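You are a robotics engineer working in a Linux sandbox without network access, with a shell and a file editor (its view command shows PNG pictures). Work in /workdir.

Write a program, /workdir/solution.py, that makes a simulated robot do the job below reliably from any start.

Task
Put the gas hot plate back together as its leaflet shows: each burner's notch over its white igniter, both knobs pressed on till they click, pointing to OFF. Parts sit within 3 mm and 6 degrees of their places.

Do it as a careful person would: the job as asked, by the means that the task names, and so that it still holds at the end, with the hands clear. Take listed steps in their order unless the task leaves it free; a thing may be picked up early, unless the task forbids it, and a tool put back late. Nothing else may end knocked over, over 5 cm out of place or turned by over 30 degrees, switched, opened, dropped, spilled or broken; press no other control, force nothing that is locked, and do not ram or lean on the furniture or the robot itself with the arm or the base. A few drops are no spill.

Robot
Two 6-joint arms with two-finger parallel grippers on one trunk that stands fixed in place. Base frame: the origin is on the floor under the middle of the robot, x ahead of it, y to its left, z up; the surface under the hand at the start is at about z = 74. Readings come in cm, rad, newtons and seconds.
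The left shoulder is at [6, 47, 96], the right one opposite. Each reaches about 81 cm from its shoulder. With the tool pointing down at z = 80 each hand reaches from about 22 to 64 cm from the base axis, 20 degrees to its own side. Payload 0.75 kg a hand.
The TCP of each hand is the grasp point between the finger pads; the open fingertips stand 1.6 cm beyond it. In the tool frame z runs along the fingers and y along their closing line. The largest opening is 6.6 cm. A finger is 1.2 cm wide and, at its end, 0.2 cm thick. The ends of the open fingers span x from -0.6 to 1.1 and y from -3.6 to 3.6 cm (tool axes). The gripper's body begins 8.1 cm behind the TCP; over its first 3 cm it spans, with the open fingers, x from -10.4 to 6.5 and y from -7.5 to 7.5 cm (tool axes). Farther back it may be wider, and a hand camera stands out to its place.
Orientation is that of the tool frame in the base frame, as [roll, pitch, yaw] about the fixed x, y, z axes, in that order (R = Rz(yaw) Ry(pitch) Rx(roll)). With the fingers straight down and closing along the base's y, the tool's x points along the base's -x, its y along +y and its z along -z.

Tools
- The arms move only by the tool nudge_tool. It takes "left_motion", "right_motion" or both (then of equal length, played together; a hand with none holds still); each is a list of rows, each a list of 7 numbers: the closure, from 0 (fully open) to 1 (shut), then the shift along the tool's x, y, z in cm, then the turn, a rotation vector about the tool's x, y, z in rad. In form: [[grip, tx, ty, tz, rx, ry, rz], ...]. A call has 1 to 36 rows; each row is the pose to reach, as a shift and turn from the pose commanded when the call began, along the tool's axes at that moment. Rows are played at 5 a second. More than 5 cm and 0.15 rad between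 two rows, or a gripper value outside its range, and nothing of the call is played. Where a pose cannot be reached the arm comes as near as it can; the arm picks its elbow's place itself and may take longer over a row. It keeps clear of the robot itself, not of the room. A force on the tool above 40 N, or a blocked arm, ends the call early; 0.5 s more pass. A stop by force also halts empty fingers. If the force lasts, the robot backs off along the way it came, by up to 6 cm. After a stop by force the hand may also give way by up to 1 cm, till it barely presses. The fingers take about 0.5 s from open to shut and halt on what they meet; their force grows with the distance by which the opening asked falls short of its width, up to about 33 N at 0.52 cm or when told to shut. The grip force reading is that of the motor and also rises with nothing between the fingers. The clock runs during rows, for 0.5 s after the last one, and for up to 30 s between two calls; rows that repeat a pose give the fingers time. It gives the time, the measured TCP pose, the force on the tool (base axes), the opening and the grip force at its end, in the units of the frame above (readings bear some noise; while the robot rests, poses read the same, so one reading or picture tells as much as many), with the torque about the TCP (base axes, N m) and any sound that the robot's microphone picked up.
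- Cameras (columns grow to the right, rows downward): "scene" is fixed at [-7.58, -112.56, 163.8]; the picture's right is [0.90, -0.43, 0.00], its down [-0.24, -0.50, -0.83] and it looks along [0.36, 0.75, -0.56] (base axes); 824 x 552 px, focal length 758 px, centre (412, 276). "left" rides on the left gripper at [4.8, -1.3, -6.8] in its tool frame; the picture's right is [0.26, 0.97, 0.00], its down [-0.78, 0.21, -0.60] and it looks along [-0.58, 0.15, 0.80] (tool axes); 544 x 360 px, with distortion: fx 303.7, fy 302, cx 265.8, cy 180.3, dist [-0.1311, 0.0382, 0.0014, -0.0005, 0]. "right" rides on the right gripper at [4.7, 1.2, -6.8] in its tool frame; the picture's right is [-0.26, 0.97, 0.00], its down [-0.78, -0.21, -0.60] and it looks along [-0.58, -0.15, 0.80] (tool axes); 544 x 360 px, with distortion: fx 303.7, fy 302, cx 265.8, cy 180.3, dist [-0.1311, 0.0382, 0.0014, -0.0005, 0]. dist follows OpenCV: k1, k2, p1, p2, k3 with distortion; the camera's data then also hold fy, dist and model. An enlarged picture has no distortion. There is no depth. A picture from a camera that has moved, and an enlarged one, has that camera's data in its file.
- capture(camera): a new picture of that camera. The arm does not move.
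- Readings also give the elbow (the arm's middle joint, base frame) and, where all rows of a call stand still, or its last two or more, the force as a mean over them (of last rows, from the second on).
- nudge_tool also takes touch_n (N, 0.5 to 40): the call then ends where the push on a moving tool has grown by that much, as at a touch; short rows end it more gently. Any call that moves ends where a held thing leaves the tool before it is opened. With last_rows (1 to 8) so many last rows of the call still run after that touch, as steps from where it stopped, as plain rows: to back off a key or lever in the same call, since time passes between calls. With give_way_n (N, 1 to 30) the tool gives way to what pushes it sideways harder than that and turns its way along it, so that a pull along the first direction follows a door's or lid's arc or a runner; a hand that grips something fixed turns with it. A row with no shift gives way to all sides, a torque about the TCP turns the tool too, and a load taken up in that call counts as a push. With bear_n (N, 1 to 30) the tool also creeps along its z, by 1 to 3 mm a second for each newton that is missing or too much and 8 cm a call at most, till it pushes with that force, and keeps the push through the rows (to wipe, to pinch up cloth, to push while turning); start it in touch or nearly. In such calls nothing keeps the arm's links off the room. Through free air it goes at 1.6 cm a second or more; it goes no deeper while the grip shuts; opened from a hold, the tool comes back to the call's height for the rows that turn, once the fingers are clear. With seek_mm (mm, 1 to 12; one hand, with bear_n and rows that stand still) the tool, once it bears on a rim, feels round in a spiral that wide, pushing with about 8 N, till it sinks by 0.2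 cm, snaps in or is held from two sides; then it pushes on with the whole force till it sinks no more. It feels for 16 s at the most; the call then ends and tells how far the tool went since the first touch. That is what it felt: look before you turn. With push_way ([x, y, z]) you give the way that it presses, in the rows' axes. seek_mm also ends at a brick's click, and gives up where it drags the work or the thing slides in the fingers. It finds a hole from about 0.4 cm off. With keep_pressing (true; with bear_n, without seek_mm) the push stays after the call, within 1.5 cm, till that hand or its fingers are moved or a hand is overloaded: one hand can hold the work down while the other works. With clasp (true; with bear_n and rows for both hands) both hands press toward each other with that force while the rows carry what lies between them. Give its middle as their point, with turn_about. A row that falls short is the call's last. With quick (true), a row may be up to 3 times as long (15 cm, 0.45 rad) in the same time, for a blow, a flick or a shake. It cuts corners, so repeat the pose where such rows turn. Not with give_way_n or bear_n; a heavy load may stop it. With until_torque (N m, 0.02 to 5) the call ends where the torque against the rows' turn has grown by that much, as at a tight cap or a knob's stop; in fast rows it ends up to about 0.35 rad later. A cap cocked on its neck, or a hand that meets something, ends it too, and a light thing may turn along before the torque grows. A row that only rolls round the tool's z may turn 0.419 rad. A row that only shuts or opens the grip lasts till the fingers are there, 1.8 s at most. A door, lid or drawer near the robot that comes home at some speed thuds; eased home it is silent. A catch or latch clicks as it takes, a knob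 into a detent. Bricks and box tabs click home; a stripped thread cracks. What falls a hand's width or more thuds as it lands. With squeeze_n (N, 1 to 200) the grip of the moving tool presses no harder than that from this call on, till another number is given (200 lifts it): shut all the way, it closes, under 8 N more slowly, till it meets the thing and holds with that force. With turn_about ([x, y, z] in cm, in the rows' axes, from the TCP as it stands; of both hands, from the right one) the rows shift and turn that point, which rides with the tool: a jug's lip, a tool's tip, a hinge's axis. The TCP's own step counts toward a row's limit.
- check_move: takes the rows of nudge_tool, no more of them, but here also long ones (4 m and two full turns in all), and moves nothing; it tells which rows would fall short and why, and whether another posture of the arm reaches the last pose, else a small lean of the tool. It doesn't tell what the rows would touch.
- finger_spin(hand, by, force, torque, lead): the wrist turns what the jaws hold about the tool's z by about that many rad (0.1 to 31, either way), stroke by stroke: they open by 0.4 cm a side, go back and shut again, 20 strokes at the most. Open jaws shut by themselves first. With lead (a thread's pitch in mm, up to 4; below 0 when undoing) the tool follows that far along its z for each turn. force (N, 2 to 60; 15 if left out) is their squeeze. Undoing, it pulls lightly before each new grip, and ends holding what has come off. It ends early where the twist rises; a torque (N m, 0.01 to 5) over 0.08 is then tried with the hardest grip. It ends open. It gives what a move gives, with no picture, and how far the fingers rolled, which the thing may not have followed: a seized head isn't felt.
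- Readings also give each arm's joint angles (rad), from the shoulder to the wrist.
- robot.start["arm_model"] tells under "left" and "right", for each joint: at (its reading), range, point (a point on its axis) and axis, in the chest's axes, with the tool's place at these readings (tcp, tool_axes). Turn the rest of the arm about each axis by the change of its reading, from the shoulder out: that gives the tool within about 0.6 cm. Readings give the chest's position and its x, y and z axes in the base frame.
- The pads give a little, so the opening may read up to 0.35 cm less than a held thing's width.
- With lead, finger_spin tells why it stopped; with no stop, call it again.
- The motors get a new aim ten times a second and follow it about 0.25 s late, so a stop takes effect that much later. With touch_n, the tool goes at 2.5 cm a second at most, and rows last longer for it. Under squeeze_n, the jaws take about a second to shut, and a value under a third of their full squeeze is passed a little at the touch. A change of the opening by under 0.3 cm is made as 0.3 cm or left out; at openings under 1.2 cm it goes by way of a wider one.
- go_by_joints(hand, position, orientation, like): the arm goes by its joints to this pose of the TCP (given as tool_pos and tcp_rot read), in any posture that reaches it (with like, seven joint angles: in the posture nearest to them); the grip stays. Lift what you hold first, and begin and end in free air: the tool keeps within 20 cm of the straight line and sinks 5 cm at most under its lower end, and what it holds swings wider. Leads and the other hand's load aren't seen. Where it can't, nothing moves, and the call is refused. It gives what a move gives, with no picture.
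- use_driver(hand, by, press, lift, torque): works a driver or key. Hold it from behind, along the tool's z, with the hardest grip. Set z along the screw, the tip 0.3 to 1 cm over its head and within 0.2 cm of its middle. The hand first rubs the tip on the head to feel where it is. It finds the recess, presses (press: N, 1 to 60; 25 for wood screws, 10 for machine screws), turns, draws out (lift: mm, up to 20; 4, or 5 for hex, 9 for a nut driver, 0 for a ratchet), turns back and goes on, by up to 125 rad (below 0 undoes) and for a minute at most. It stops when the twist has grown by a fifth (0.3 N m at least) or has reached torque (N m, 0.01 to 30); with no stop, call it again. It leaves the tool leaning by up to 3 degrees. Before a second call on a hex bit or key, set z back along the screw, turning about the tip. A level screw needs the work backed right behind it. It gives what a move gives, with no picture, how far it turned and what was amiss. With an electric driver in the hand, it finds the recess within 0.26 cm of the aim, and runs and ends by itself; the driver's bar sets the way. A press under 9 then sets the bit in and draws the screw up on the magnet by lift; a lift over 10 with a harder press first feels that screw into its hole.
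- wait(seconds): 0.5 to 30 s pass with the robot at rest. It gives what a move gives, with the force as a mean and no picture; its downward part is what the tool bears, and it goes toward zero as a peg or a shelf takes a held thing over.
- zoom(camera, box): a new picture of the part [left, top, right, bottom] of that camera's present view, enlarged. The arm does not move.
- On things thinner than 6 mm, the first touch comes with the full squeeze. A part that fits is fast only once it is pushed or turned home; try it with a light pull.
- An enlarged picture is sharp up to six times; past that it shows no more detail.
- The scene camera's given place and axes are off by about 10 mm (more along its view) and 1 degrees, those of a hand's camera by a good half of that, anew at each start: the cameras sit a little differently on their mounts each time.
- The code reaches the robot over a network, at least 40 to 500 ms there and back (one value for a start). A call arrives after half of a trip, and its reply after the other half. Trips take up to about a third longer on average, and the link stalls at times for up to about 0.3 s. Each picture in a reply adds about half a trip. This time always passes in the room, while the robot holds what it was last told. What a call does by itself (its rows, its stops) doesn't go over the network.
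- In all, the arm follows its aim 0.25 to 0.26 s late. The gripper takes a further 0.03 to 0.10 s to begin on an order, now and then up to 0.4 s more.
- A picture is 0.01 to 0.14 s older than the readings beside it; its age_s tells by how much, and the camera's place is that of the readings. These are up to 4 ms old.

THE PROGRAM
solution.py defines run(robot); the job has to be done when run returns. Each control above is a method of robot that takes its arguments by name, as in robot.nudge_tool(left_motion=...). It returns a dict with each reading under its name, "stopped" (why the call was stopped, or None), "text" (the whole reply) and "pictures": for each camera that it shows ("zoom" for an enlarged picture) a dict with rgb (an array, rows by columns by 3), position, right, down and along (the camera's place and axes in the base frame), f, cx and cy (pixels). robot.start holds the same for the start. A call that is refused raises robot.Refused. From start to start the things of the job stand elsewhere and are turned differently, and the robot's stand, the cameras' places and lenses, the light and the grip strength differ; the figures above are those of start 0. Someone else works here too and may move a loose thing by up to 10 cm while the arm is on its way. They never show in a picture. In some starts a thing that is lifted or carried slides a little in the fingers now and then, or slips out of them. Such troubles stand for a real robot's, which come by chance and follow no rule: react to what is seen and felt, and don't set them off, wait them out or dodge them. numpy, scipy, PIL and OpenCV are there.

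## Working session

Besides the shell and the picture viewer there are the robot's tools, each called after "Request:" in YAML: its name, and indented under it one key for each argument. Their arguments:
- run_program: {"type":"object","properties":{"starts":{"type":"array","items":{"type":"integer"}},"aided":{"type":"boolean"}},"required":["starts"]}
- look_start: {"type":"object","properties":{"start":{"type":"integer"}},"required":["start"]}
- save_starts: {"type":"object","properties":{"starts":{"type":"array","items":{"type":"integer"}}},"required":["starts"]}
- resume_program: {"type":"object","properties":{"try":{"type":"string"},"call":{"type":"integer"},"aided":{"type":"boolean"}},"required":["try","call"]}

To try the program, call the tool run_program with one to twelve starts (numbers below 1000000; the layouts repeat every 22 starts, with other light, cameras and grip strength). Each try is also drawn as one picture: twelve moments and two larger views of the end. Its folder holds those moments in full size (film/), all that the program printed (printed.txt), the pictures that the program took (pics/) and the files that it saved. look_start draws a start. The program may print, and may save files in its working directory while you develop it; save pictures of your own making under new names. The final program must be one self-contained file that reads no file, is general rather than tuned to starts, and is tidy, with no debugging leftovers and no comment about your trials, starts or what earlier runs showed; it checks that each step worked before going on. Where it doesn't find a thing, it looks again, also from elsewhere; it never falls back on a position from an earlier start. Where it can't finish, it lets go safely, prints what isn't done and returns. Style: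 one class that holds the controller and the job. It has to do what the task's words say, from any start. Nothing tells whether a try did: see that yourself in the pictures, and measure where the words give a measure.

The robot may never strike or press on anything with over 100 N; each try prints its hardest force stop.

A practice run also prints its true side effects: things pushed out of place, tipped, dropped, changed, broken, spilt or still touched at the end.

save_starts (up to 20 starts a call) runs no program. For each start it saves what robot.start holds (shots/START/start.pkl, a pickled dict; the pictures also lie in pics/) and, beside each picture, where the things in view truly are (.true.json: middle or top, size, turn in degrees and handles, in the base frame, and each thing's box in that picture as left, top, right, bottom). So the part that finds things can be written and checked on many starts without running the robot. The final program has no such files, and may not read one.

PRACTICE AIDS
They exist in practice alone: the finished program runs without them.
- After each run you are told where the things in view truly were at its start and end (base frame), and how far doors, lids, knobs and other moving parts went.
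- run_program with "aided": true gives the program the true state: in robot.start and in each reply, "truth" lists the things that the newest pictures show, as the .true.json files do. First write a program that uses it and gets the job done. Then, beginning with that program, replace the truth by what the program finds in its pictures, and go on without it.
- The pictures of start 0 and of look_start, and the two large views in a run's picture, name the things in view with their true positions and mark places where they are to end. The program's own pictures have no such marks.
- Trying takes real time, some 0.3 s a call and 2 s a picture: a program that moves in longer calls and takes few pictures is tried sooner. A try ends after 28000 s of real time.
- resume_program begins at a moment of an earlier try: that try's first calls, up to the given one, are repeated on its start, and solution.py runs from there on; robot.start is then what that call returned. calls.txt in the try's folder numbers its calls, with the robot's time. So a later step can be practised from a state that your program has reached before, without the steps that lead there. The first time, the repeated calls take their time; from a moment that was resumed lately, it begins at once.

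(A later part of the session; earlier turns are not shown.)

```bash
cd /workdir; sed -n 1,520p src/e_job.py
```

```text
# ---------------------------------------------------------------- the job

PAD = shift(PAD_X, 0, 1.0)  # where the finger pads bear, in the tool's frame
RUN_UP = DEG * np.array([0.7, 1.6, 1.5, 1.2, 1.6, 1.2])  # enough to set each joint sliding
BAND = FRICTION * [0, 1, 1, 0, 0, 0]  # the friction of shoulder and elbow alone
SEEN, CLEAR = 0.55, 0.78  # scores of a fit that counts, and of one that leaves no doubt
SET_ASIDE = -1000  # a cost of regrasping that always sends a part to the board


def log(*a): #DBG
    with open("log.txt", "a") as f: print(*a, file=f) #DBG
class Trouble(Exception):
    """A step did not go as planned."""


class Stopped(Trouble):
    """The robot ended a motion on its force reading, which the joints' friction alone can bring about."""


class Moved(Trouble):
    """A thing does not show where it was."""


def middle_of(part):
    return (part.pose @ shift(0, 0, part.kind.height / 2))[:3, 3]


def failure_costs(seat, arm, tools):
    """Cost of tool poses for being like those that the arm has tried in vain for this seat."""
    return sum(weight * np.exp(-norm((tools - tool) * [1.4, 1.4, 1.4, 0.2], axis=(-2, -1)) ** 2)
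               for failed_arm, tool, weight in seat.failures if failed_arm is arm)


def approach(part, grip):
    """The direction from which the hand comes down on a part, and how far off it lines up."""
    aslant = 10 * DEG < tilt_of(part.pose) < FALLEN
    return part.pose[:3, Z] if aslant else UP, part.kind.height + 1 - min(grip.low, 1)


class HotPlateJob:
    """Drives both arms through the steps of the leaflet."""

    def __init__(self, robot):
        self.robot, self.state = robot, robot.start
        # A picture that shows too little can also make a fit break down numerically.
        self.mishaps = (Trouble, robot.Refused, ValueError, IndexError, cv2.error)
        self.plate, self.board, self.parts = None, None, []
        self.seats = [Record(kind=kind, pose=shift(0, y, 0) @ kind.seat, part=None, done=False, failures=[])
                      for kind, y in STEPS]
        for seat, next_on_top in zip(self.seats, [None, None, *self.seats[4:], None, None]):
            seat.cover = next_on_top
        self.arms = []
        for name, side in (("left", LEFT), ("right", RIGHT)):
            arm = Record(name=name, side=side, offsets=np.zeros(6), base=np.zeros(3), mount=MOUNT[side],
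                         opening=FULL_OPENING, part=None, lag=np.zeros(6), sense=np.ones(6), up=UP,
                         in_step=False, parked=False)
            self.read(arm)
            arm.aim = arm.joints
            self.arms.append(arm)

    # ------------------------------------------------------------ readings

    def read(self, arm):
        pose = shift(*self.state[f"{arm.name}_tool_pos"])
        pose[:3, :3] = Rotation.from_euler("xyz", self.state[f"{arm.name}_tcp_rot"]).as_matrix()
        arm.joints, arm.width = inverse(arm.side, pose), self.state[f"{arm.name}_grip_width"]

    @staticmethod
    def tool_at(arm, joints):
        return shift(*arm.base) @ forward(arm.side, joints + arm.offsets)

    def tool(self, arm):
        """Where the tool truly is."""
        return self.tool_at(arm, arm.joints)

    @staticmethod
    def solve(arm, tool):
        """The joint readings at which the tool is truly at this pose."""
        return inverse(arm.side, shift(*-arm.base) @ tool) - arm.offsets

    def look(self, arm, around=None, radius=0.0):
        """A picture from the hand camera, enlarged around a point if one is given."""
        if around is None:
            picture = self.robot.capture(camera=arm.name)["pictures"][arm.name]
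        else:
            local = apply(inv(self.tool(arm) @ arm.mount), around[None])[0]
            size = np.array(arm.size[::-1])
            half = size / 2 * np.clip(2 * radius * arm.lens.focal[1] / max(local[Z], 1) / size[1], 0.36, 0.98)
            middle = np.clip(project(arm.lens, local), half, size - half)
            box = np.r_[middle - half, middle + half]
            picture = self.robot.zoom(camera=arm.name, box=box.round().astype(int).tolist())["pictures"]["zoom"]
        lens = Record(focal=np.array([picture["f"], picture.get("fy", picture["f"])]),
                      centre=np.array([picture["cx"], picture["cy"]]) - 0.5,
                      distortion=np.array(picture.get("dist", np.zeros(5)), float))
        image = np.float32(picture["rgb"])
        if around is None:
            arm.lens, arm.size = lens, image.shape[:2]
        return Record(image=image, lens=lens, pose=self.tool(arm) @ arm.mount, arm=arm, joints=arm.joints,
                      free=free_of_fingers(image.shape, lens, arm.mount, arm.width))

    # ------------------------------------------------------------ motion

    def play(self, arm, waypoints):
        """Runs the arm through these joint angles, in rows short enough for the robot."""
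        path = [arm.aim]
        for joints in waypoints:
            poses = forward(arm.side, np.linspace(path[-1], joints, 9))
            moves = 8 * to_vector(inv(poses[:-1]) @ poses[1:])
            rows = 1 + int(max(norm(moves[:, :3], axis=1).max() / 3.5, norm(moves[:, 3:], axis=1).max() / 0.12))
            path += list(np.linspace(path[-1], joints, rows + 1)[1:])
        closure = 1 - arm.opening / FULL_OPENING
        arm.parked = False
        for first in range(0, len(path) - 1, 30):
            stretch = np.array(path[first:first + 31])
            poses = forward(arm.side, stretch)
            rows = [[closure, *row] for row in to_vector(inv(poses[0]) @ poses[1:]).tolist()]
            self.state = self.robot.nudge_tool(**{f"{arm.name}_motion": rows})
            self.read(arm)
            if arm.part and arm.part.kind is KNOB and re.search("heard.*(snap|click)", self.state["text"]):
                arm.part.clicked = True
            if "heard" in self.state["text"]: log("      " + re.search("heard.*", self.state["text"])[0]) #DBG
            miss, stopped = to_vector(inv(poses[-1]) @ forward(arm.side, arm.joints)), self.state["stopped"]
            if stopped or norm(miss[:3]) > 8 or norm(miss[3:]) > 0.2:
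                log("      STOP", stopped, arm.joints.round(2), self.state[arm.name + "_ft_force"], sys._getframe(1).f_code.co_name, sys._getframe(2).f_code.co_name) #DBG
                arm.aim, arm.in_step = arm.joints, False
                if arm.part and stopped and "left the tool" in stopped:
                    self.note_release(arm)
                if stopped and "force" in stopped:
                    raise Stopped(f"the {arm.name} arm was stopped by force")
                raise Trouble(f"the {arm.name} arm stopped: {stopped or 'it fell short'}")
            arm.aim = stretch[-1]

    def get_in_step(self, arm):
        """Rows count from the robot's commanded pose; one absolute move makes that known again."""
        if not arm.in_step:
            pose = forward(arm.side, arm.aim)
            self.state = self.robot.go_by_joints(
                hand=arm.name, position=pose[:3, 3].tolist(), like=np.insert(arm.aim, 2, 0).tolist(),
                orientation=Rotation.from_matrix(pose[:3, :3]).as_euler("xyz").tolist())
            self.read(arm)
            arm.in_step = not self.state["stopped"]

    def set_opening(self, arm, opening):
        arm.opening = min(opening, FULL_OPENING)
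        self.play(arm, [arm.aim] * 3)

    def travel(self, arm, tool):
        """Brings the tool to a pose through free air, with the other arm out of the way."""
        for other in self.arms:
            if other is not arm and not other.parked:
                self.park(other)
        self.fly(arm, self.solve(arm, tool))

    def park(self, arm):
        self.fly(arm, inverse(arm.side, shift(27, -55 * arm.side, 104) @ hand_pose(np.pi, 0)))
        arm.parked = True

    def fly(self, arm, joints):
        """Goes to a posture through free air; after a stop it tries a little higher."""
        for attempt in range(12):
            path = self.flight_path(arm, joints, min(attempt, 4))
            with suppress(Stopped):
                if self.laden(arm):
                    self.carry(arm, path)
                else:
                    self.play(arm, [path[0], path[0], *path, path[-1]] - BAND - self.sag(arm))
                self.play(arm, [joints + BAND - self.sag(arm)] * 3)
                return self.get_in_step(arm)
        raise Trouble(f"the {arm.name} arm is blocked")

    def flight_path(self, arm, joints, allowance):
        """Joint angles on the way to a posture, with the shoulder lifted wherever things are near."""
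        hull, heights = hand_hull(arm.side, arm.width)[0], self.flying_heights() + allowance
        path = np.linspace(arm.joints, joints, 3 + int(np.abs(joints - arm.joints) @ [25, 25, 15, 8, 8, 6]))
        if arm.part:
            hull = np.vstack([hull, apply(inv(arm.grasp), arm.part.kind.shape.edges[::5, :3])])
            path = self.levelled(arm, path)
        for _ in range(3):
            points = apply(self.tool_at(arm, path), hull)
            lever = norm(points[..., :2] - shoulder(arm.side)[:2], axis=-1)
            lacking = (heights[cells_of(points)] - points[..., Z]) / np.maximum(lever, 25)
            path[:, 1] -= maximum_filter1d(np.clip(lacking.max(1), 0, 0.2), 7)
        return path

    def levelled(self, arm, path):
        """The path with as much of the held part's tipping taken out as the joints allow."""
        tools = self.tool_at(arm, path)
        ups = (tools @ inv(arm.grasp))[:, :3, Z]
        tipping = np.cross(ups, unit(np.linspace(ups[0], ups[-1], len(ups))))
        for share in (1, 0.7, 0.4):
            righted = tools.copy()
            righted[:, :3, :3] = Rotation.from_rotvec(share * tipping).as_matrix() @ tools[:, :3, :3]
            level = self.solve(arm, righted)
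            if np.isinf(strain(level)).sum() <= np.isinf(strain(path)).sum() and np.abs(np.diff(level.T)).max() < 0.35:
                return level
        return path

    def carry(self, arm, path):
        """Takes a heavy part along a path; shoulder and elbow move by turns, or their friction reads as a force."""
        far_out = np.where(too_far_to_lift(path), path[:, 1], np.inf)
        lifts = np.minimum(path[:, 1], np.minimum.accumulate(far_out[::-1])[::-1])
        for first in range(0, len(path) - 1, 6):
            leg = path[first:first + 7].copy()
            leg[:, 1] = lifts[first:first + 7].min()
            self.heave(arm, leg[0, 1])
            across = leg + BAND * np.sign(leg[-1, 2] - leg[0, 2])
            self.play(arm, [leg[0] + BAND, leg[0] + BAND, across[0], *across] - self.sag(arm))

    def heave(self, arm, lift):
        """Raises the shoulder to this angle under a heavy part; far out it only creeps, so the aim stays close."""
        aim, lead, creeping = arm.joints - BAND - self.sag(arm), (BAND + self.sag(arm))[1], False
        for _ in range(150):
            before, creeping = arm.joints[1], creeping or too_far_to_lift(arm.joints)
            if before < lift + 0.3 * DEG:
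                return
            aim[1] = before - (lead if creeping else 5 * DEG)
            try:
                self.play(arm, [aim] * (25 if creeping else 2))
            except Stopped:
                lead = max(lead - 0.2 * DEG * creeping, 3.1 * DEG)
            log(f"      heave {creeping} {lead / DEG:.1f} {(before - arm.joints[1]) / DEG:.2f} left {(arm.joints[1] - lift) / DEG:.1f}", arm.joints[1:3].round(2), self.state[arm.name + "_ft_force"]) #DBG
            creeping = not creeping and arm.joints[1] > before - 0.5 * DEG
        raise Trouble(f"the {arm.name} arm cannot lift its load")

    @staticmethod
    def laden(arm):
        return arm.part is not None and arm.part.kind is GRATE

    def overloaded(self, arm):
        return self.laden(arm) and too_far_to_lift(arm.joints)

    def sag(self, arm):
        return SAG + HEAVY_SAG * self.laden(arm)

    def lead(self, arm, direction):
        """How far the aim must lie ahead of the joints: going down (1), at rest (0) or going up (-1)."""
        return direction * arm.sense * FRICTION - self.sag(arm) + arm.lag

    def line_up(self, arm, goal):
        """Comes down on a tool pose with a run-up, so that each joint's friction always acts the same way."""
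        joints = self.solve(arm, goal)
        start = joints - arm.sense * RUN_UP
        aims = np.vstack([[start + self.lead(arm, -1)] * 4, np.linspace(start, joints, 11) + self.lead(arm, 1)])
        if self.overloaded(arm):
            aims[:, 1] = np.maximum(aims[:, 1], arm.joints[1] - 3.2 * DEG)
        self.play(arm, aims)
        return joints - arm.joints

    def settle_over(self, arm, target, probes, tolerance):
        """Lines the tool up until the probes (tool frame) lie over their places.

        target() looks and gives the tool pose that is wanted; the last one is returned.
        """
        goal, arm.lag = target(), np.zeros(6)
        arm.sense = np.where(self.solve(arm, shift(*-arm.up) @ goal) < self.solve(arm, goal), -1, 1)
        arm.sense[[1, 2, 4]] = 1, 1, -1
        for attempt in range(10):
            if self.solve(arm, goal)[2] < JOINT_LOW[2] + 0.3:
                break
            with suppress(Stopped):
                error = self.line_up(arm, goal)
                goal = target()
                miss = norm(np.cross(apply(self.tool(arm), probes) - apply(goal, probes), arm.up), axis=1).max()
                log(f"      settle {attempt} miss {miss:.2f} h {self.height_over(arm, goal):.2f} err", np.round(error / DEG, 2)) #DBG
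                height = self.height_over(arm, goal)
                level = abs(height) < 0.45 or height < 0 and self.overloaded(arm)
                if level and miss < tolerance * (1 + 0.15 * attempt):
                    return goal
                arm.lag = np.clip(arm.lag + error * (0.4 if attempt else 0.7), -2 * DEG, 2 * DEG)
        raise Trouble(f"the {arm.name} hand could not be lined up")

    def glide(self, arm, goal, heights, direction):
        """Moves the tool along its way of approach, to these heights over a pose."""
        self.play(arm, self.solve(arm, shift(*np.outer(arm.up, heights)) @ goal) + self.lead(arm, direction))

    def height_over(self, arm, goal):
        return (self.tool(arm) - goal)[:3, 3] @ arm.up

    def aimed_height(self, arm, goal):
        return (self.tool_at(arm, arm.aim - self.lead(arm, 1)) - goal)[:3, 3] @ arm.up

    def lower(self, arm, goal, beyond=0.5):
        """Lowers the tool onto a pose, aiming at most so far beyond it; gives the height that is left."""
        aim = self.aimed_height(arm, goal)
        limit = aim - self.height_over(arm, goal) - beyond
        with suppress(Stopped):
            while aim > limit and self.height_over(arm, goal) > 0.07:
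                end = max(aim - max(self.height_over(arm, goal) - 0.12, 0.2), limit)
                self.glide(arm, goal, np.linspace(aim, end, 2 + int((aim - end) / 0.25))[1:], 1)
                aim = end
                log("      lower", round(aim, 2), (self.tool(arm) - goal)[:3, 3].round(2), self.state[arm.name + "_ft_force"]) #DBG
        return self.height_over(arm, goal)

    def press(self, arm, goal):
        """Pushes the held knob ever harder until its click is heard."""
        aim = self.aimed_height(arm, goal)
        with suppress(Stopped):
            while aim > -4 and not arm.part.clicked:
                aim -= 0.3
                self.glide(arm, goal, [aim + 0.15, aim], 1)
                log("      press", round(aim, 2), (self.tool(arm) - goal)[:3, 3].round(2), self.state[arm.name + "_ft_force"]) #DBG

    def rise(self, arm, height):
        goal = shift(*height * arm.up) @ self.tool(arm)
        for attempt in range(4):
            with suppress(Stopped):
                if self.overloaded(arm) or attempt and self.laden(arm):
                    return self.heave(arm, self.solve(arm, goal)[1])
                start = min(self.height_over(arm, goal), 0)
                return self.glide(arm, goal, np.linspace(start, 0, 2 + int(-start / 0.5)), -1)
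        raise Trouble(f"the {arm.name} hand is stuck")

    # ------------------------------------------------------------ room

    def is_held(self, part):
        return any(arm.part is part for arm in self.arms)

    def terrain(self, without=None):
        """Map of the height of the things on the table, the leaflets behind it and the robot's platform."""
        heights = np.full(MAP_X.shape, self.board[Z, 3])
        if without is not None and abs(without.pose[Z, Z]) > np.cos(FALLEN):
            up, origin = (without.pose @ shift(0, 0, without.kind.height * (without.pose[Z, Z] < 0)))[:3, 2:].T
            underside = origin[Z] - ((MAP_X - origin[X]) * up[X] + (MAP_Y - origin[Y]) * up[Y]) / up[Z]
            heights = np.where(distance_from(without.pose) < without.kind.radius + 4,
                               np.clip(underside, heights - BOARD_THICKNESS, heights), heights)
        leaflets = np.minimum(TABLE_Z + 2 * (MAP_X - self.board[X, 3] - BOARD_HALF[X] - 7), TABLE_Z + 28)
        heights = np.maximum.reduce([heights, leaflets, heights_of(PLATE, self.plate, 23)])
        heights[MAP_X < PLATFORM_X] = PLATFORM_Z
        for part in self.parts:
            if part is not without and not self.is_held(part):
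                heights = np.maximum(heights, heights_of(part.kind.shape, part.pose, part.kind.radius + 2))
        return np.float32(heights)

    def flying_heights(self):
        if self.plate is None:
            return np.full(MAP_X.shape, TABLE_Z + 16)
        return np.maximum(widen(self.terrain(), 2.5) + 1.5, self.plate[Z, 3] + 0.5)

    def room(self, part):
        """The terrain for handling a part, without the seats' own pegs, widened a little and a lot."""
        heights, top = self.terrain(part), self.plate[Z, 3]
        for seat in self.seats:
            heights[(distance_from(self.plate @ seat.pose) < 3.1) & (heights < top + 2.2)] = top
        return widen(heights, 0.25), widen(heights, 1.25)

    def tool_costs(self, arm, tools, opening, room, overload=0.0):
        """Cost of tool poses by posture and by the room for the hand; infinite where they won't do."""
        joints = self.solve(arm, tools)
        costs = strain(joints) + np.where(too_far_to_lift(joints), overload, 0)
        good = np.isfinite(costs)
        costs[good] += 0.5 * strain(self.solve(arm, shift(0, 0, 3) @ tools[good]))
        hull, margins = hand_hull(arm.side, opening)
        extra = []
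        for some in np.array_split(tools[good], good.sum() // 3000 + 1):
            points = apply(some, hull)
            cells, level = cells_of(points), points[..., Z] - margins
            tight, wide = ((level - heights[cells]).min(-1) for heights in room)
            extra.append(np.where(tight < 0, np.inf, np.clip(-2 * wide, 0, 2)))
        costs[good] += np.concatenate(extra)
        return costs

    def viewpoints(self, arm, point, distance):
        """Tool poses that aim the camera at a point from so far, their costs and their directions from it."""
        tools = hand_pose(*grid(DEG * np.arange(0, 360, 15), DEG * np.arange(-10, 61, 10)))
        sights = apply(tools @ arm.mount, np.array([[0, -0.15 * distance, distance]]))[:, 0]
        tools[:, :3, 3] = point - sights
        heights = self.flying_heights()
        costs = self.tool_costs(arm, tools, FULL_OPENING, (heights, heights))
        return tools, costs, unit((tools @ arm.mount)[:, :3, 3] - point)

    def look_from_above(self, point, distance, count=1, radius=None):
        """Pictures of a point by the empty hand that gets there best: from above, then from the side.

        Near the table's edge the camera keeps to the robot's side, so that the dark floor isn't behind the point.
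        """
        choices = [(arm, *self.viewpoints(arm, point, distance)) for arm in self.arms if not arm.part]
        arm, tools, costs, sights = min(choices, key=lambda choice: (
            choice[2] + 8 * (1 - choice[3][:, Z])).min() + 0.3 * choice[0].parked)
        costs = costs + 4 * np.maximum(sights[:, X], 0) * (point[X] < self.board[X, 3] - 0.8 * BOARD_HALF[X])
        first = (costs + 8 * (1 - sights[:, Z])).argmin()
        second = (costs + 6 * np.abs(norm(sights - sights[first], axis=1) - 0.6)).argmin()
        views = []
        for index in [first, second][:count]:
            if np.isfinite(costs[index]):
                self.travel(arm, tools[index])
                views.append(self.look(arm, point, radius) if radius else self.look(arm))
                if radius and point[Z] > self.plate[Z, 3]:
                    self.anchor(views[-1], self.look(arm))
        return views

    # ------------------------------------------------------------ the hot plate, and calibration on it

    def find_hot_plate(self, riders=()):
        """Looks over the table with either hand until the plate shows; gives its pose."""
        top = TABLE_Z + BOARD_THICKNESS + PLATE_HEIGHT
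        for x, y, heading in ((34, 14, 165), (38, 30, 180), (30, 4, 200), (40, 18, 130), (26, 20, 180)):
            for arm in self.arms:
                if not arm.part:
                    self.travel(arm, shift(x, -arm.side * y, 106) @ hand_pose(-arm.side * heading * DEG, 0))
                    found = find_plate(self.look(arm), top, riders)
                    if found.score > 0.65 and found.count > 200:
                        return shift(*found.pose[:3, 3]) @ turn(Z, yaw_of(found.pose))
        raise Trouble("the hot plate was not found")

    def find_mount(self, arm, images):
        arm.mount, score = fit_mount(arm.side, arm.lens, np.mean(images, 0))
        log("mount", arm.name, to_vector(inv(MOUNT[arm.side]) @ arm.mount).round(3), round(score, 2)) #DBG

    def sight_plate(self, arm):
        """The plate as the camera sees it from many postures of the arm."""
        seats = apply(self.plate, np.array([[x, y, 0] for x in (KNOB_X, BURNER_X) for y in (SEAT_Y, -SEAT_Y)]))
        seats = seats[np.argsort(norm(seats - shoulder(arm.side), axis=1))]
        postures = []
        for point, distance in ((seats[0], 30), (seats[1], 24), (seats[2], 27), (seats[:2].mean(0), 21)):
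            tools, costs, _ = self.viewpoints(arm, point, distance)
            postures += list(self.solve(arm, tools[(costs < 4) & (tools[:, Z, 3] > self.plate[Z, 3] + 9)]))
        chosen = [min(postures, key=lambda joints: abs(joints[5]))]
        while len(chosen) < 9:
            spread = norm((np.array(postures)[:, None] - chosen) * [4, 4, 2, 1.5, 1.5, 0.5], axis=2).min(1)
            chosen.append(postures[spread.argmax()])
        views, sightings = [], []
        for joints in sorted(chosen, key=lambda joints: joints[5]):
            self.travel(arm, self.tool_at(arm, joints))
            views.append(self.look(arm))
        self.find_mount(arm, [view.image for view in views])
        for view in views:
            view.pose = self.tool_at(arm, view.joints) @ arm.mount
            view.free = free_of_fingers(view.image.shape, view.lens, arm.mount, FULL_OPENING)
            found = fit(PLATE, slide_onto_edges(PLATE, self.plate, view, 60), [view],
                        [3, 3, 3, 0.1, 0.1, 0.1], (1.5, 1.2, *WIDE))
            if found.score < 0.6:
                found = find_plate(view, self.plate[Z, 3])
            log("   plate view", round(found.score, 2), found.count, to_vector(inv(self.plate) @ found.pose).round(2)) #DBG
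            if found.score > 0.6 and found.count > 120:
                sightings.append((view, inv(view.pose) @ found.pose, found.certainty))
        return sightings

    def calibrate(self):
        """Learns the plate's pose, each arm's joint offsets and each camera's place on its hand."""
        for _ in range(3):
            self.plate = self.find_hot_plate()
            self.board = self.board_under_plate()
            sightings = [self.sight_plate(arm) for arm in sorted(self.arms, key=lambda arm: arm.parked)]
            if min(map(len, sightings)) >= 5 and self.adjust(sum(sightings, [])) > 0.85:
                return
        raise Trouble("the arms could not be calibrated on the hot plate")

    def board_under_plate(self):
        """Where to look for the board: the plate stands toward its back."""
        return shift(-6.5, 0, -PLATE_HEIGHT) @ shift(*self.plate[:3, 3])

    def adjust(self, sightings):
        """Sets the plate's pose and the arms' errors to explain the sightings; gives the share explained."""
        plate, mounts = self.plate, [arm.mount for arm in self.arms]
        doubt = np.r_[5, 5, 5, 1, np.tile([0.03] * 6 + [0.25] * 3 + [0.03] * 3 + [0.004] * 3, 2)]
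        noise = np.diag(np.square([0.04] * 3 + [0.002] * 3))
        weights = [inv(np.linalg.cholesky(inv(certainty + np.eye(6)) + noise)) for _, _, certainty in sightings]

        def misfit(scaled):
            values = scaled * doubt
            self.plate = plate @ shift(*values[:3]) @ turn(Z, values[3])
            for arm, mount, own in zip(self.arms, mounts, values[4:].reshape(2, -1)):
                arm.offsets, arm.base, arm.mount = own[:6], own[6:9], from_vector(own[9:]) @ mount
            errors = [weight @ to_vector(inv(self.tool_at(view.arm, view.joints) @ view.arm.mount @ seen) @ self.plate)
                      for (view, seen, _), weight in zip(sightings, weights)]
            return np.concatenate([*errors, scaled])

        result = least_squares(misfit, np.zeros(len(doubt)), max_nfev=8)
        result = least_squares(misfit, result.x, loss="cauchy", f_scale=2.5, max_nfev=12)
        errors = misfit(result.x)[:-len(doubt)].reshape(-1, 6)
        log("calibrated", self.plate[:3, 3].round(2), round(yaw_of(self.plate) / DEG, 2), "rms", errors.std(0).round(2), len(errors)) #DBG
        for arm in self.arms: log("  ", (arm.offsets / DEG).round(2), arm.base.round(2)) #DBG
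        return np.mean(norm(errors, axis=1) < 8)

    def plate_in(self, view):
        """The plate as the view shows it, which takes out what is left of the arm's errors; None if it has moved."""
        for reaches in (NARROW, WIDE):
            found = fit(PLATE, self.plate, [view], [0.1] * 3 + [0.002] * 3, reaches, self.scenery())
            log(f"      plate {found.score:.2f} {found.count}", to_vector(inv(self.plate) @ found.pose).round(3)) #DBG
            if found.score > 0.45 or found.total < 80:
                return found.pose if found.count > 40 else self.plate
        return None

    def anchor(self, view, whole):
        """Corrects a view's pose by the plate, as a whole picture from the same place shows it."""
        plate = self.plate_in(whole)
        if plate is None:
            self.follow_plate()
        else:
            view.pose = self.plate @ inv(plate) @ view.pose

    def follow_plate(self):
        """Finds the plate again; what lies on it has gone along with it."""
        riders = [part for part in self.parts if part.pose[Z, 3] > self.plate[Z, 3] - 1 and not self.is_held(part)]

        def move_to(pose):
            pose = shift(*pose[:2, 3], self.plate[Z, 3]) @ turn(Z, yaw_of(pose))
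            for part in riders:
                part.pose = pose @ inv(self.plate) @ part.pose
            self.plate = pose

        move_to(self.find_hot_plate([(part.kind.shape, inv(self.plate) @ part.pose) for part in riders]))
        points = apply(self.plate, np.array([[-3, SEAT_Y, 0], [-3, -SEAT_Y, 0]]))
        views = [view for point in points for view in self.look_from_above(point, 24)]
        move_to(fit(PLATE, self.plate, views, [1, 1, 0.02, 1e-4, 1e-4, 0.05], WIDE, self.scenery()).pose)
        log("   FOLLOWED plate", self.plate[:3, 3].round(2), yaw_of(self.plate) / DEG) #DBG

    # ------------------------------------------------------------ measuring the parts

    def scenery(self, without=None):
        """Shapes that can hide or lie behind another."""
        things = [(part.kind.shape, part.pose) for part in self.parts if part is not without]
        return things if without is None else things + [(PLATE, self.plate)]

    def refit(self, part, views, guesses, doubt, pivot=np.eye(4)):
        """Fits a part from guesses (pose, reaches, bar); tells whether it was seen.

        A guess is only tried while no fit has reached its bar. Seen along its axis a part looks
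        much alike at two tilts, so a fit that tips it must be clearly better.
        """
```

```bash
cd /workdir; sed -n 520,1009p src/e_job.py
```

```text
        """
        near = [thing for thing in self.scenery(part) if norm((thing[1] - part.pose)[:3, 3]) < 32]

        def better(best, pose, reaches, margin=0.0):
            found = fit(part.kind.shape, pose, views, doubt, reaches, near, pivot)
            found.score *= min(found.count / 20, 1)
            change = inv(part.pose) @ found.pose
            found.merit = found.score - 0.9 * min(tilt_of(change), 0.2) - 0.1 * min(norm(change[:3, 3]), 0.6)
            return found if found.merit > best.merit + margin else best

        best = Record(merit=-1)
        tried = 0 #DBG
        for pose, reaches, bar in guesses:
            if best.merit < bar:
                best = better(best, pose, reaches)
                tried += 1 #DBG
        if part.kind.turns == 1 and doubt[5] > 0.02:
            best = better(best, face_mark(part.kind, best.pose, views, 12 * DEG), NARROW, 0.03)
        self.dump(part, views, doubt, pivot, near, best) #DBG
        if best.score > SEEN:
            spin = yaw_of(inv(best.pose) @ part.pose) if part.kind.turns > 4 else 0
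            part.pose = best.pose @ turn(Z, spin)
        self.show(views[-1], part, f"{part.kind.name} {best.score:.2f} {best.count} n{tried}") #DBG
        return best.score > SEEN

    def track(self, part, view, doubt):
        slid = slide_onto_edges(part.kind.shape, part.pose, view, 60)
        guesses = [(part.pose, NARROW, CLEAR), (part.pose, WIDE, CLEAR), (slid, WIDE, CLEAR)]
        return self.refit(part, [view], guesses, doubt)

    def study(self, part):
        """Looks closely at a part from two sides, or from one if the two don't agree; tells whether it is there."""
        kind = part.kind
        both = self.look_from_above(middle_of(part), 17 + kind.radius, 2, kind.radius + 2)
        guesses = [(part.pose, WIDE, 1), *((pose, WIDE, bar - 0.15) for pose, bar in lying_poses(kind, part.pose))]
        for views in (both, both[:1]):
            if views and self.refit(part, views, guesses, [1, 1, 1, 0.3, 0.3, 0.3]):
                if kind.step:
                    part.pose = face_up(kind, part.pose, views)
                if kind.turns == 1:
                    part.pose = face_mark(kind, part.pose, views)
                doubt = np.array([0.3, 0.3, 0.3, 0.1, 0.1, 0.1])
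                if abs(part.pose[Z, Z]) > np.cos((2 if kind is GRATE else 8) * DEG):
                    part.pose, doubt[3:5] = laid_level(part.pose), 0.002
                if self.refit(part, views, [(part.pose, NARROW, 1)], doubt):
                    return True
        return False

    def measure_held(self, arm, view):
        """Learns how the part lies in the fingers, where it may have slid or swung."""
        part, tool, pivot, play = arm.part, self.tool(arm), arm.planned @ PAD, arm.grip.play

        def moved(axis, amount):
            return tool @ PAD @ from_vector(arm.slip + amount * np.eye(6)[axis]) @ inv(pivot)

        kind, before, spin = part.kind, moved(0, 0), 2.5 * play[5]
        part.pose = before
        guesses = [(before, NARROW, 1), (before, WIDE, 0.85), (moved(Z, 0.45), WIDE, 0.85)]
        guesses += [(moved(*move), WIDE, CLEAR) for move in ((Z, -0.45), (5, spin), (5, -spin), (4, 0.2), (4, -0.2))]
        guesses += [(moved(3, way * 10 * play[3]), WIDE, SEEN) for way in (1, -1)]
        shows = len(outline(kind.shape, before, view, self.scenery(part)).points) > 25
        if shows and not any(self.refit(part, [view], guesses, scale * play, pivot) for scale in (1, 3)):
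            raise Trouble(f"the {kind.name} has slipped")
        if kind.material == BRASS:
            # The notch lies between the fingers, so they cannot hide it.
            unmasked = Record(**{**vars(view), "free": np.ones_like(view.free)})
            part.pose = face_mark(kind, part.pose @ turn(Z, yaw_of(inv(part.pose) @ before)), [unmasked], 15 * DEG)
        arm.grasp = inv(part.pose) @ tool
        slip = to_vector(inv(PAD) @ inv(arm.grasp) @ pivot) * [1, 0, 1, 1, 1, 1]
        log(f"      held width {arm.width}", to_vector(inv(PAD) @ inv(arm.grasp) @ pivot).round(3)) #DBG
        if norm((slip - arm.slip) * [1, 1, 1, 4, 4, 4]) > 0.22:
            arm.slip = slip

    def is_seated(self, seat):
        """Whether the part, as last measured, sits in its place; under the next part it is measured less well."""
        kind, part, slack = seat.kind, seat.part, 1.5 if seat.cover and seat.cover.done else 1
        error = inv(self.plate @ seat.pose) @ part.pose
        period = 2 * np.pi / kind.turns
        yaw = 0 if kind.turns > 4 else (yaw_of(error) + period / 2) % period - period / 2
        if norm(error[:3, 3]) < 3: log(f"      seat error", error[:3, 3].round(2), f"tilt {tilt_of(error) / DEG:.1f} yaw {yaw / DEG:.1f}") #DBG
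        return (norm(error[:2, 3]) < 0.24 * slack and abs(error[Z, 3]) < 0.22 * slack and tilt_of(error) < 3.5 * DEG
                and abs(yaw) < 4.8 * DEG and (kind is not KNOB or part.clicked))

    # ------------------------------------------------------------ searching

    def ground(self):
        """Map of the height at which a loose part would lie."""
        return np.maximum(self.board[Z, 3], heights_of(PLATE_BODY, self.plate, 23))

    def around_board(self, margin=4):
        return beyond_board(self.board, MAP_POINTS) < margin

    def survey(self, area, distance=31):
        """Pictures that between them show the area of the map."""
        views, unseen, ground = [], area.astype(np.float32), self.ground()
        for _ in range(12):
            if unseen.sum() < 0.02 * area.sum():
                break
            cell = np.unravel_index((cv2.blur(unseen, (81, 101)) * cv2.blur(unseen, (9, 9))).argmax(), unseen.shape)
            point = np.array([MAP_X[cell], MAP_Y[cell], ground[cell]])
            unseen[distance_from(shift(*point)) < 6] = 0
            for view in self.look_from_above(point, distance):
                views.append(view)
                unseen[from_above(view, ground, self.plate)[1] & (distance_from(view.pose) < 22)] = 0
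        self.dump_survey(views) #DBG
        return views

    def take_stock(self):
        """Finds the board and the parts on it."""
        self.board = self.board_under_plate()
        beside_plate = self.ground() < self.plate[Z, 3] - 1
        for distance in (31, 27):
            views = self.survey(self.around_board() & beside_plate, distance)
            board = find_board(views, self.plate)
            if board is not None:
                self.board = board
                return self.add_missing_parts(views, self.around_board() & beside_plate)
        raise Trouble("the board was not found")

    def search(self, area, distance):
        self.add_missing_parts(self.survey(area & on_table(self.board, MAP_POINTS), distance), area)

    def is_missing(self, kind):
        return sum(part.kind is kind for part in self.parts) < sum(seat.kind is kind for seat in self.seats)

    def may_be(self, kind, pose):
        """Whether a part of this kind is missing, and no known part explains what shows at the pose."""
        def rivals(part):
            small = max(part.kind.radius, kind.radius) < PAN.radius
            alike = part.kind.material == kind.material or part.pose[Z, 3] < self.plate[Z, 3] - 1
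            return (part.kind is kind or small and alike) and norm((part.pose - pose)[:2, 3]) < kind.radius

        return self.is_missing(kind) and not any(map(rivals, self.parts))

    def spots_in(self, views, area, kind, count):
        """The likeliest spots in the area, on the board and on the plate, for a missing part of this kind."""
        area, ground, spots = area & on_table(self.board, MAP_POINTS), self.ground(), []
        for level in (self.board[Z, 3], self.plate[Z, 3]):
            colours = mosaic(views, level + 0.65 * kind.height, self.plate, self.board)
            likely = likely_spots(kind, colours, self.plate, area & (np.abs(ground - level) < 1))
            spots += [(kind, shift(0, 0, level) @ spot) for spot in likely
                      if self.may_be(kind, shift(0, 0, level) @ spot)][:count]
        return spots

    def add_parts(self, spots, views):
        """Adds the parts whose shapes fit the views at these spots."""
        others = [(PLATE, self.plate), *self.scenery()]
        fits = [(kind, recognise(kind, spot, 1.5 if spot[Z, 3] > self.board[Z, 3] + 1 else 0.25, views, others))
                for kind, spot in spots]
        for kind, found in sorted(fits, key=lambda pair: -pair[1].score):
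            if found.score > 0.62 and self.may_be(kind, found.pose):
                self.parts.append(Record(kind=kind, pose=found.pose, clicked=False))
                log(f"   found {kind.name} {found.score:.2f}", found.pose[:3, 3].round(1), f"tilt {tilt_of(found.pose) / DEG:.0f} yaw {yaw_of(found.pose) / DEG:.0f}") #DBG

    def add_missing_parts(self, views, area):
        """Adds the parts that the views show; a likely spot that they leave in doubt gets a closer look."""
        spots = [spot for kind in filter(self.is_missing, KINDS) for spot in self.spots_in(views, area, kind, 4)]
        self.add_parts(spots, views)
        for kind, spot in spots:
            if self.may_be(kind, spot):
                log("   closer look", kind.name, spot[:3, 3]) #DBG
                views = self.look_from_above(spot[:3, 3], 20 + kind.radius)
                self.dump_survey(views) #DBG
                self.add_parts([(kind, spot), *self.spots_in(views, distance_from(spot) < 6, kind, 1)], views)

    # ------------------------------------------------------------ planning

    def free_spots(self, part, margin=0.0):
        """Poses on the board where the part can be laid down."""
        kind = part.kind
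        yaws = [0] if kind.turns > 4 or margin else np.arange(12) * 30 * DEG / kind.turns
        x, y, yaw = grid(np.arange(-16, 17, 2), np.arange(-42, 43, 2.5), yaws)
        spots = self.board @ shift(x, y, 0) @ turn(Z, yaw)
        points = apply(spots, kind.shape.edges[::len(kind.shape.edges) // 120, :3])
        clear = widen(self.terrain(part), 1.25 + margin)[cells_of(points)] < self.board[Z, 3] + 0.1
        return spots[(clear & (beyond_board(self.board, points) < -0.4 - 2 * margin)).all(1)]

    def tipping_spots(self, arm):
        """Poses just over the board from which a part held across its waist tips onto its base, and their costs."""
        kind = arm.part.kind
        tools = hand_pose(*grid(AROUND[::4], DEG * np.arange(-90, 46, 6)))
        poses = tools @ inv(arm.grasp)
        hull, margins = hand_hull(arm.side, arm.grip.opening)
        part_low = apply(poses, kind.shape.edges[:, :3])[..., Z].min(1)
        lowest = np.minimum(part_low, (apply(tools, hull)[..., Z] - margins).min(1) - 0.2)
        costs = 12 * np.arccos(np.clip(poses[:, Z, Z], -1, 1)) + (part_low - lowest)
        good = costs < costs.min() + 4
        poses = (shift(0, 0, -lowest) @ poses)[good]
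        return (self.free_spots(arm.part, 1)[:, None] @ poses).reshape(-1, 4, 4), costs[good]

    def seat_tools(self, arm, seat, hands):
        """Tool poses that seat a part held by each of the grasps, level or a little tipped, and their extra costs."""
        tips, turns = grid(seat.kind.tips, np.arange(seat.kind.turns) * 2 * np.pi / seat.kind.turns)
        places = shift(0, 0, seat.kind.radius * tips) @ self.plate @ seat.pose @ turn(Z, turns)
        tools = places[:, None] @ hands @ (PAD @ turn(Y, tips) @ inv(PAD))[:, None]
        return tools, 12 * tips[:, None] + failure_costs(seat, arm, tools)

    def put_costs(self, arm, seat, grip, room):
        """Cost of seating a part with each grasp of a grip."""
        if not grip.seats:
            return np.full(len(grip.hands), np.inf)
        tools, extra = self.seat_tools(arm, seat, grip.hands)
        return (extra + self.tool_costs(arm, tools, grip.opening, room, 2 * (seat.kind is GRATE))).min(0)

    def take_costs(self, arm, seat, grip, room):
        """Cost of each grasp of a grip on the seat's part as it lies."""
        part = seat.part
        tools, (up, hover) = part.pose @ grip.hands, approach(part, grip)
        costs = np.maximum(self.tool_costs(arm, tools, grip.opening, room, 12 * (part.kind is GRATE)),
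                           self.tool_costs(arm, shift(*hover * up) @ tools, FULL_OPENING, room))
        return grip.costs + costs + failure_costs(seat, arm, tools)

    def plan(self, seat, regrasp_cost):
        """How to take a seat's part: the arm, the grip and the grasp, and the spot to set it down at first, if any."""
        part = seat.part
        room = self.room(part)
        ways = [Record(arm=arm, grip=grip, take=self.take_costs(arm, seat, grip, room),
                       put=self.put_costs(arm, seat, grip, room))
                for arm in self.arms for grip in part.kind.grips]
        options = [((way.take + way.put).min(), way, (way.take + way.put).argmin(), None) for way in ways]

        def by_way_of(spots, way, end):
            """Each of some good grasps for one end of the way, with its cost for each spot."""
            for index in np.argsort(end)[:150:len(end) // 400 + 1]:
                if np.isfinite(end[index]):
                    tools = shift(0, 0, -0.1) @ spots @ way.grip.hands[index]
                    yield index, end[index] + self.tool_costs(
                        way.arm, tools, way.grip.opening, room, 30 * (part.kind is GRATE))

        if min(option[0] for option in options) > regrasp_cost + 2 and len(spots := self.free_spots(part)):
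            onward = np.full(len(spots), np.inf)
            for way in ways:
                for _, costs in by_way_of(spots, way, way.put + way.grip.costs):
                    onward = np.minimum(onward, costs)
            onward += regrasp_cost + 0.01 * norm((spots - part.pose)[:, :2, 3], axis=1)
            options += [((costs + onward).min(), way, index, spots[(costs + onward).argmin()])
                        for way in ways for index, costs in by_way_of(spots, way, way.take)]
        cost, way, index, spot = min(options, key=lambda option: option[0])
        log(f"   plan cost {cost:.1f} {way.arm.name} w{way.grip.width} lean {np.arcsin(way.grip.hands[index][2, 0]) / DEG:.0f}", None if spot is None else spot[:2, 3], np.round([o[0] for o in options[:len(ways)]], 1)) #DBG
        if not np.isfinite(cost):
            raise Trouble(f"the {part.kind.name} cannot be brought to its place")
        return way.arm, way.grip, way.grip.hands[index], spot

    def plan_righting(self, seat):
        """How to take a part that has fallen over: the arm, the grip and the grasp."""
        grip, room = grip_across(seat.kind, seat.part.pose), self.room(seat.part)
        costs = np.array([self.take_costs(arm, seat, grip, room) for arm in self.arms])
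        if not np.isfinite(costs).any():
            raise Trouble(f"the fallen {seat.kind.name} cannot be reached")
        side, index = np.unravel_index(costs.argmin(), costs.shape)
        log(f"   righting cost {costs.min():.1f}", self.arms[side].name, (seat.part.pose @ grip.hands[index])[Z, :3]) #DBG
        return self.arms[side], grip, grip.hands[index]

    def best_for_held(self, arm, poses, costs, overload):
        """Of these poses for the held part, the one that suits the arm best.

        A part never lies in the fingers quite as planned, so one that suits the planned grasp will do at a pinch.
        """
        room = self.room(arm.part)
        as_held, as_planned = (self.tool_costs(arm, poses @ grasp, arm.grip.opening, room, overload * self.laden(arm))
                               for grasp in (arm.grasp, arm.planned))
        spins = np.abs(self.solve(arm, poses @ arm.grasp)[:, 5] - arm.joints[5])
        costs = costs + np.minimum(as_held, as_planned + 1) + 0.4 * spins
        if not np.isfinite(costs).any():
            raise Trouble(f"the {arm.part.kind.name} cannot be put down as it is held")
        return poses[costs.argmin()]

    # ------------------------------------------------------------ handling

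    def pick(self, arm, part, grip, grasp):
        """Takes a part with the tool at this pose in its frame, and lifts it."""
        kind = part.kind
        arm.up, hover = approach(part, grip)

        def target():
            view = self.look(arm, middle_of(part), kind.radius + 1.5)
            if not self.track(part, view, [0.3, 0.3, 0.1, 0.004, 0.004, 0.03]):
                raise Moved(f"the {kind.name} is no longer where it lay")
            return shift(*hover * arm.up) @ part.pose @ grasp

        self.travel(arm, shift(0, 0, 1.5) @ shift(*hover * arm.up) @ part.pose @ grasp)
        goal = shift(*-hover * arm.up) @ self.settle_over(arm, target, PAD[None, :3, 3], 0.14)
        self.set_opening(arm, grip.opening)
        if self.lower(arm, goal) > 0.35:
            raise Trouble(f"the fingers did not get down around the {kind.name}")
        log("   at grasp", to_vector(inv(goal) @ self.tool(arm)).round(3)) #DBG
        slip = to_vector(inv(self.tool(arm) @ PAD) @ goal @ PAD) * [1, 0, 1, 0, 1, 0]
        self.set_opening(arm, 0)
        log("   width", arm.width) #DBG
        if abs(arm.width - grip.width) > 0.45:
            raise Trouble(f"the fingers did not close on the {kind.name}")
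        arm.part, arm.grip, arm.planned, arm.grasp, arm.slip, arm.up = part, grip, grasp, grasp, slip, UP
        self.rise(arm, 3)
        self.measure_held(arm, self.look(arm))

    def hold_over(self, arm, seat):
        """Lines the held part up just over its seat; gives the tool pose that seats it."""
        kind = seat.kind
        hover = kind.entry + 0.8
        tools, extra = self.seat_tools(arm, seat, arm.grasp[None])
        place = inv(self.plate) @ self.best_for_held(arm, tools[:, 0] @ inv(arm.grasp), extra[:, 0], 2)
        seat.failures.append((arm, self.plate @ place @ arm.grasp, 1))
        log(f"   place tip {tilt_of(place) / DEG:.0f}", self.solve(arm, self.plate @ place @ arm.grasp).round(2)) #DBG

        def target():
            view = self.look(arm)
            self.measure_held(arm, view)
            plate = self.plate_in(view)
            if plate is None:
                raise Moved("the hot plate is no longer where it stood")
            return shift(0, 0, hover) @ plate @ place @ arm.grasp

        self.travel(arm, shift(0, 0, hover + 2.5) @ self.plate @ place @ arm.grasp)
        radius = kind.radius if kind.turns <= 4 else 0
        probes = apply(inv(arm.grasp), ring(radius, 0, 4))
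        return shift(0, 0, -hover) @ self.settle_over(arm, target, probes, 0.07 + 0.005 * radius)

    def put_on(self, arm, seat):
        """Sets the held part into its seat and lets go."""
        part = arm.part
        for _ in range(2):
            try:
                goal = self.hold_over(arm, seat)
            except Moved:
                self.follow_plate()
                goal = self.hold_over(arm, seat)
            is_in = self.lower(arm, goal, 0.7) < 0.28
            if is_in and seat.kind is KNOB:
                self.press(arm, goal)
            if part.clicked if seat.kind is KNOB else is_in:
                self.release(arm)
                part.pose = self.plate @ seat.pose @ turn(Z, yaw_of(inv(self.plate @ seat.pose) @ part.pose))
                return
            log("   NOT IN") #DBG
            self.rise(arm, 2.5)
        raise Trouble(f"the {seat.kind.name} does not go into its place")

    def lay_down(self, arm, spot=None):
        """Lays the held part on the board, on the nearest spot that will do if none is given."""
        if spot is None:
            fallen = all(arm.grip is not grip for grip in arm.part.kind.grips)
            spots, costs = self.tipping_spots(arm) if fallen else (self.free_spots(arm.part), 0)
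            ways = norm((spots - self.tool(arm))[:, :2, 3], axis=1)
            spot = self.best_for_held(arm, spots, np.resize(costs, len(spots)) + 0.1 * ways, 30)
            log(f"   lay at", spot[:3, 3], f"tilt {tilt_of(spot) / DEG:.0f}", self.solve(arm, spot @ arm.grasp).round(2)) #DBG
        goal = spot @ arm.grasp
        self.travel(arm, shift(0, 0, 4) @ goal)
        self.settle_over(arm, lambda: shift(0, 0, 1.5) @ goal, PAD[None, :3, 3], 0.4)
        self.lower(arm, shift(0, 0, -0.1) @ goal)
        self.release(arm)

    def set_down_here(self, arm):
        """Lowers the held part onto whatever lies under it."""
        points = apply(self.tool(arm) @ inv(arm.grasp), arm.part.kind.shape.edges[:, :3])
        gap = (points[:, Z] - self.terrain()[cells_of(points)]).min()
        self.lower(arm, shift(0, 0, -max(gap, 0)) @ self.tool(arm))

    def note_release(self, arm):
        arm.part.pose, arm.part = self.tool(arm) @ inv(arm.grasp), None

    def release(self, arm):
        """Takes the push out of the joints, lets go and draws the hand back."""
        opening = arm.grip.opening if arm.part else arm.width + 1
        if arm.part:
            self.note_release(arm)
        with suppress(Stopped):
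            self.play(arm, [arm.joints + self.lead(arm, 0)])
        self.set_opening(arm, opening)
        self.rise(arm, 4)
        self.set_opening(arm, FULL_OPENING)
        arm.up = UP

    def recover(self):
        """Leaves both hands empty, open and in free air."""
        for arm in self.arms:
            if arm.part and arm.width < arm.grip.width - 0.6:
                self.note_release(arm)
            with suppress(*self.mishaps):
                if arm.part and not arm.part.clicked:
                    self.lay_down(arm)
            with suppress(*self.mishaps):
                if arm.part:
                    self.set_down_here(arm)
            with suppress(*self.mishaps):
                if arm.opening < FULL_OPENING:
                    self.release(arm)

    # ------------------------------------------------------------ the steps

    def find_part(self, seat):
        """Gives the seat the nearest part of its kind, measured afresh; tells whether there is one."""
        kind, last_seen = seat.kind, None
        for attempt, distance in enumerate((31, 27, 33, 24, 29, 35)):
            if last_seen is not None:
                self.search(distance_from(last_seen) < 11 + kind.radius, distance)
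            if self.is_missing(kind):
                self.search(self.around_board(8), distance)
            free = [part for part in self.parts if part.kind is kind
                    and all(other is seat or other.part is not part for other in self.seats)]
            last_seen = None
            if free and (attempt > 2 or not self.is_missing(kind)):
                seat.part = min(free, key=lambda part: norm((part.pose - self.plate @ seat.pose)[:3, 3]))
                if self.study(seat.part):
                    return True
                last_seen, self.parts = seat.part.pose, [part for part in self.parts if part is not seat.part]
        return False

    def move_part(self, seat, regrasp_cost):
        """Takes a seat's part to its place, or to a better spot on the board; tells whether it went to its place."""
        if seat.kind.waist and tilt_of(seat.part.pose) > FALLEN:
            (arm, grip, grasp), spot = self.plan_righting(seat), None
        else:
            arm, grip, grasp, spot = self.plan(seat, regrasp_cost)
        seat.failures.append((arm, seat.part.pose @ grasp, 8))
        self.pick(arm, seat.part, grip, grasp)
        seat.failures.pop()
        if spot is not None or not grip.seats:
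            self.lay_down(arm, spot)
            return False
        self.put_on(arm, seat)
        view = self.look(arm)
        self.anchor(view, view)
        return self.track(seat.part, view, [0.3, 0.3, 0.3, 0.04, 0.04, 0.06]) and self.is_seated(seat)

    def install(self, seat):
        """Carries out one step of the leaflet, trying again after any trouble; tells whether it is done."""
        regrasp_cost = 4
        for _ in range(9):
            if seat.part and seat.part.clicked:
                print("A knob has clicked on for good, but could not be seen to point to OFF.")
                return True
            try:
                if not self.find_part(seat):
                    print(f"No {seat.kind.name} was found.")
                    return False
                if self.is_seated(seat):
                    return True
                if seat.cover and seat.cover.done and self.find_part(seat.cover):
                    self.move_part(seat.cover, SET_ASIDE)
                    seat.cover.done = False
                elif self.move_part(seat, regrasp_cost):
                    return True
                else: log("   not seated yet") #DBG
                regrasp_cost += 5
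            except self.mishaps as trouble:
                print(f"Trying again: {trouble}.")
                log(f"   TROUBLE {trouble}") #DBG
                if not isinstance(trouble, Trouble): import traceback; log(traceback.format_exc()) #DBG
                self.recover()
        return False

    def run(self):
        """Goes through the leaflet; pans and burners are checked again before the caps go on, the rest at the end."""
        try:
            for arm in self.arms:
                self.park(arm)
            self.calibrate()
            self.take_stock()
            for seat in self.seats[:6] + self.seats[2:] + self.seats[6:]:
                log("==", seat.kind.name, seat.pose[Y, 3], self.state["time"]) #DBG
                seat.done = self.install(seat)
                if not seat.done:
                    break
        except self.mishaps as trouble:
            print(trouble)
        self.recover()
        for arm in self.arms:
            with suppress(*self.mishaps):
                self.park(arm)
        left = [seat.kind.name for seat in self.seats if not seat.done]
        print("Not done: " + ", ".join(left) if left else "The hot plate is together.")
    def note(self, text): #DBG
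        log("   NOTE", text); print(text) #DBG
    def show(self, view, part, text): #DBG
        self.shown = getattr(self, "shown", 0) + 1 #DBG
        log(f"      [fit{self.shown}] {text}", part.pose[:3, 3].round(2), f"tilt {tilt_of(part.pose) / DEG:.1f} yaw {yaw_of(part.pose) / DEG:.1f}") #DBG
    def pack(self, views): #DBG
        return [dict(png=cv2.imencode(".png", np.uint8(v.image))[1], lens=v.lens, pose=v.pose, free=np.packbits(v.free), mount=v.arm.mount, width=v.arm.width) for v in views] #DBG
    def dump(self, part, views, doubt, pivot, near, found): #DBG
        names = lambda shape: next((k.name for k, _ in STEPS if k.shape is shape), "plate") #DBG
        pickle.dump(dict(kind=part.kind.name, guess=part.pose, views=self.pack(views), doubt=doubt, pivot=pivot, near=[(names(a), b) for a, b in near], found=found), open(f"fit{getattr(self, 'shown', 0) + 1:03d}.pkl", "wb")) #DBG
    def dump_survey(self, views): #DBG
        self.surveys = getattr(self, "surveys", 0) + 1 #DBG
        log("   SURVEY", self.surveys, len(views)) #DBG
        pickle.dump(dict(views=self.pack(views), plate=self.plate, parts=[(p.kind.name, p.pose) for p in self.parts], board=self.board), open(f"survey{self.surveys}.pkl", "wb")) #DBG


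def run(robot):
    np.set_printoptions(precision=3, suppress=True, linewidth=170) #DBG
    HotPlateJob(robot).run()
```

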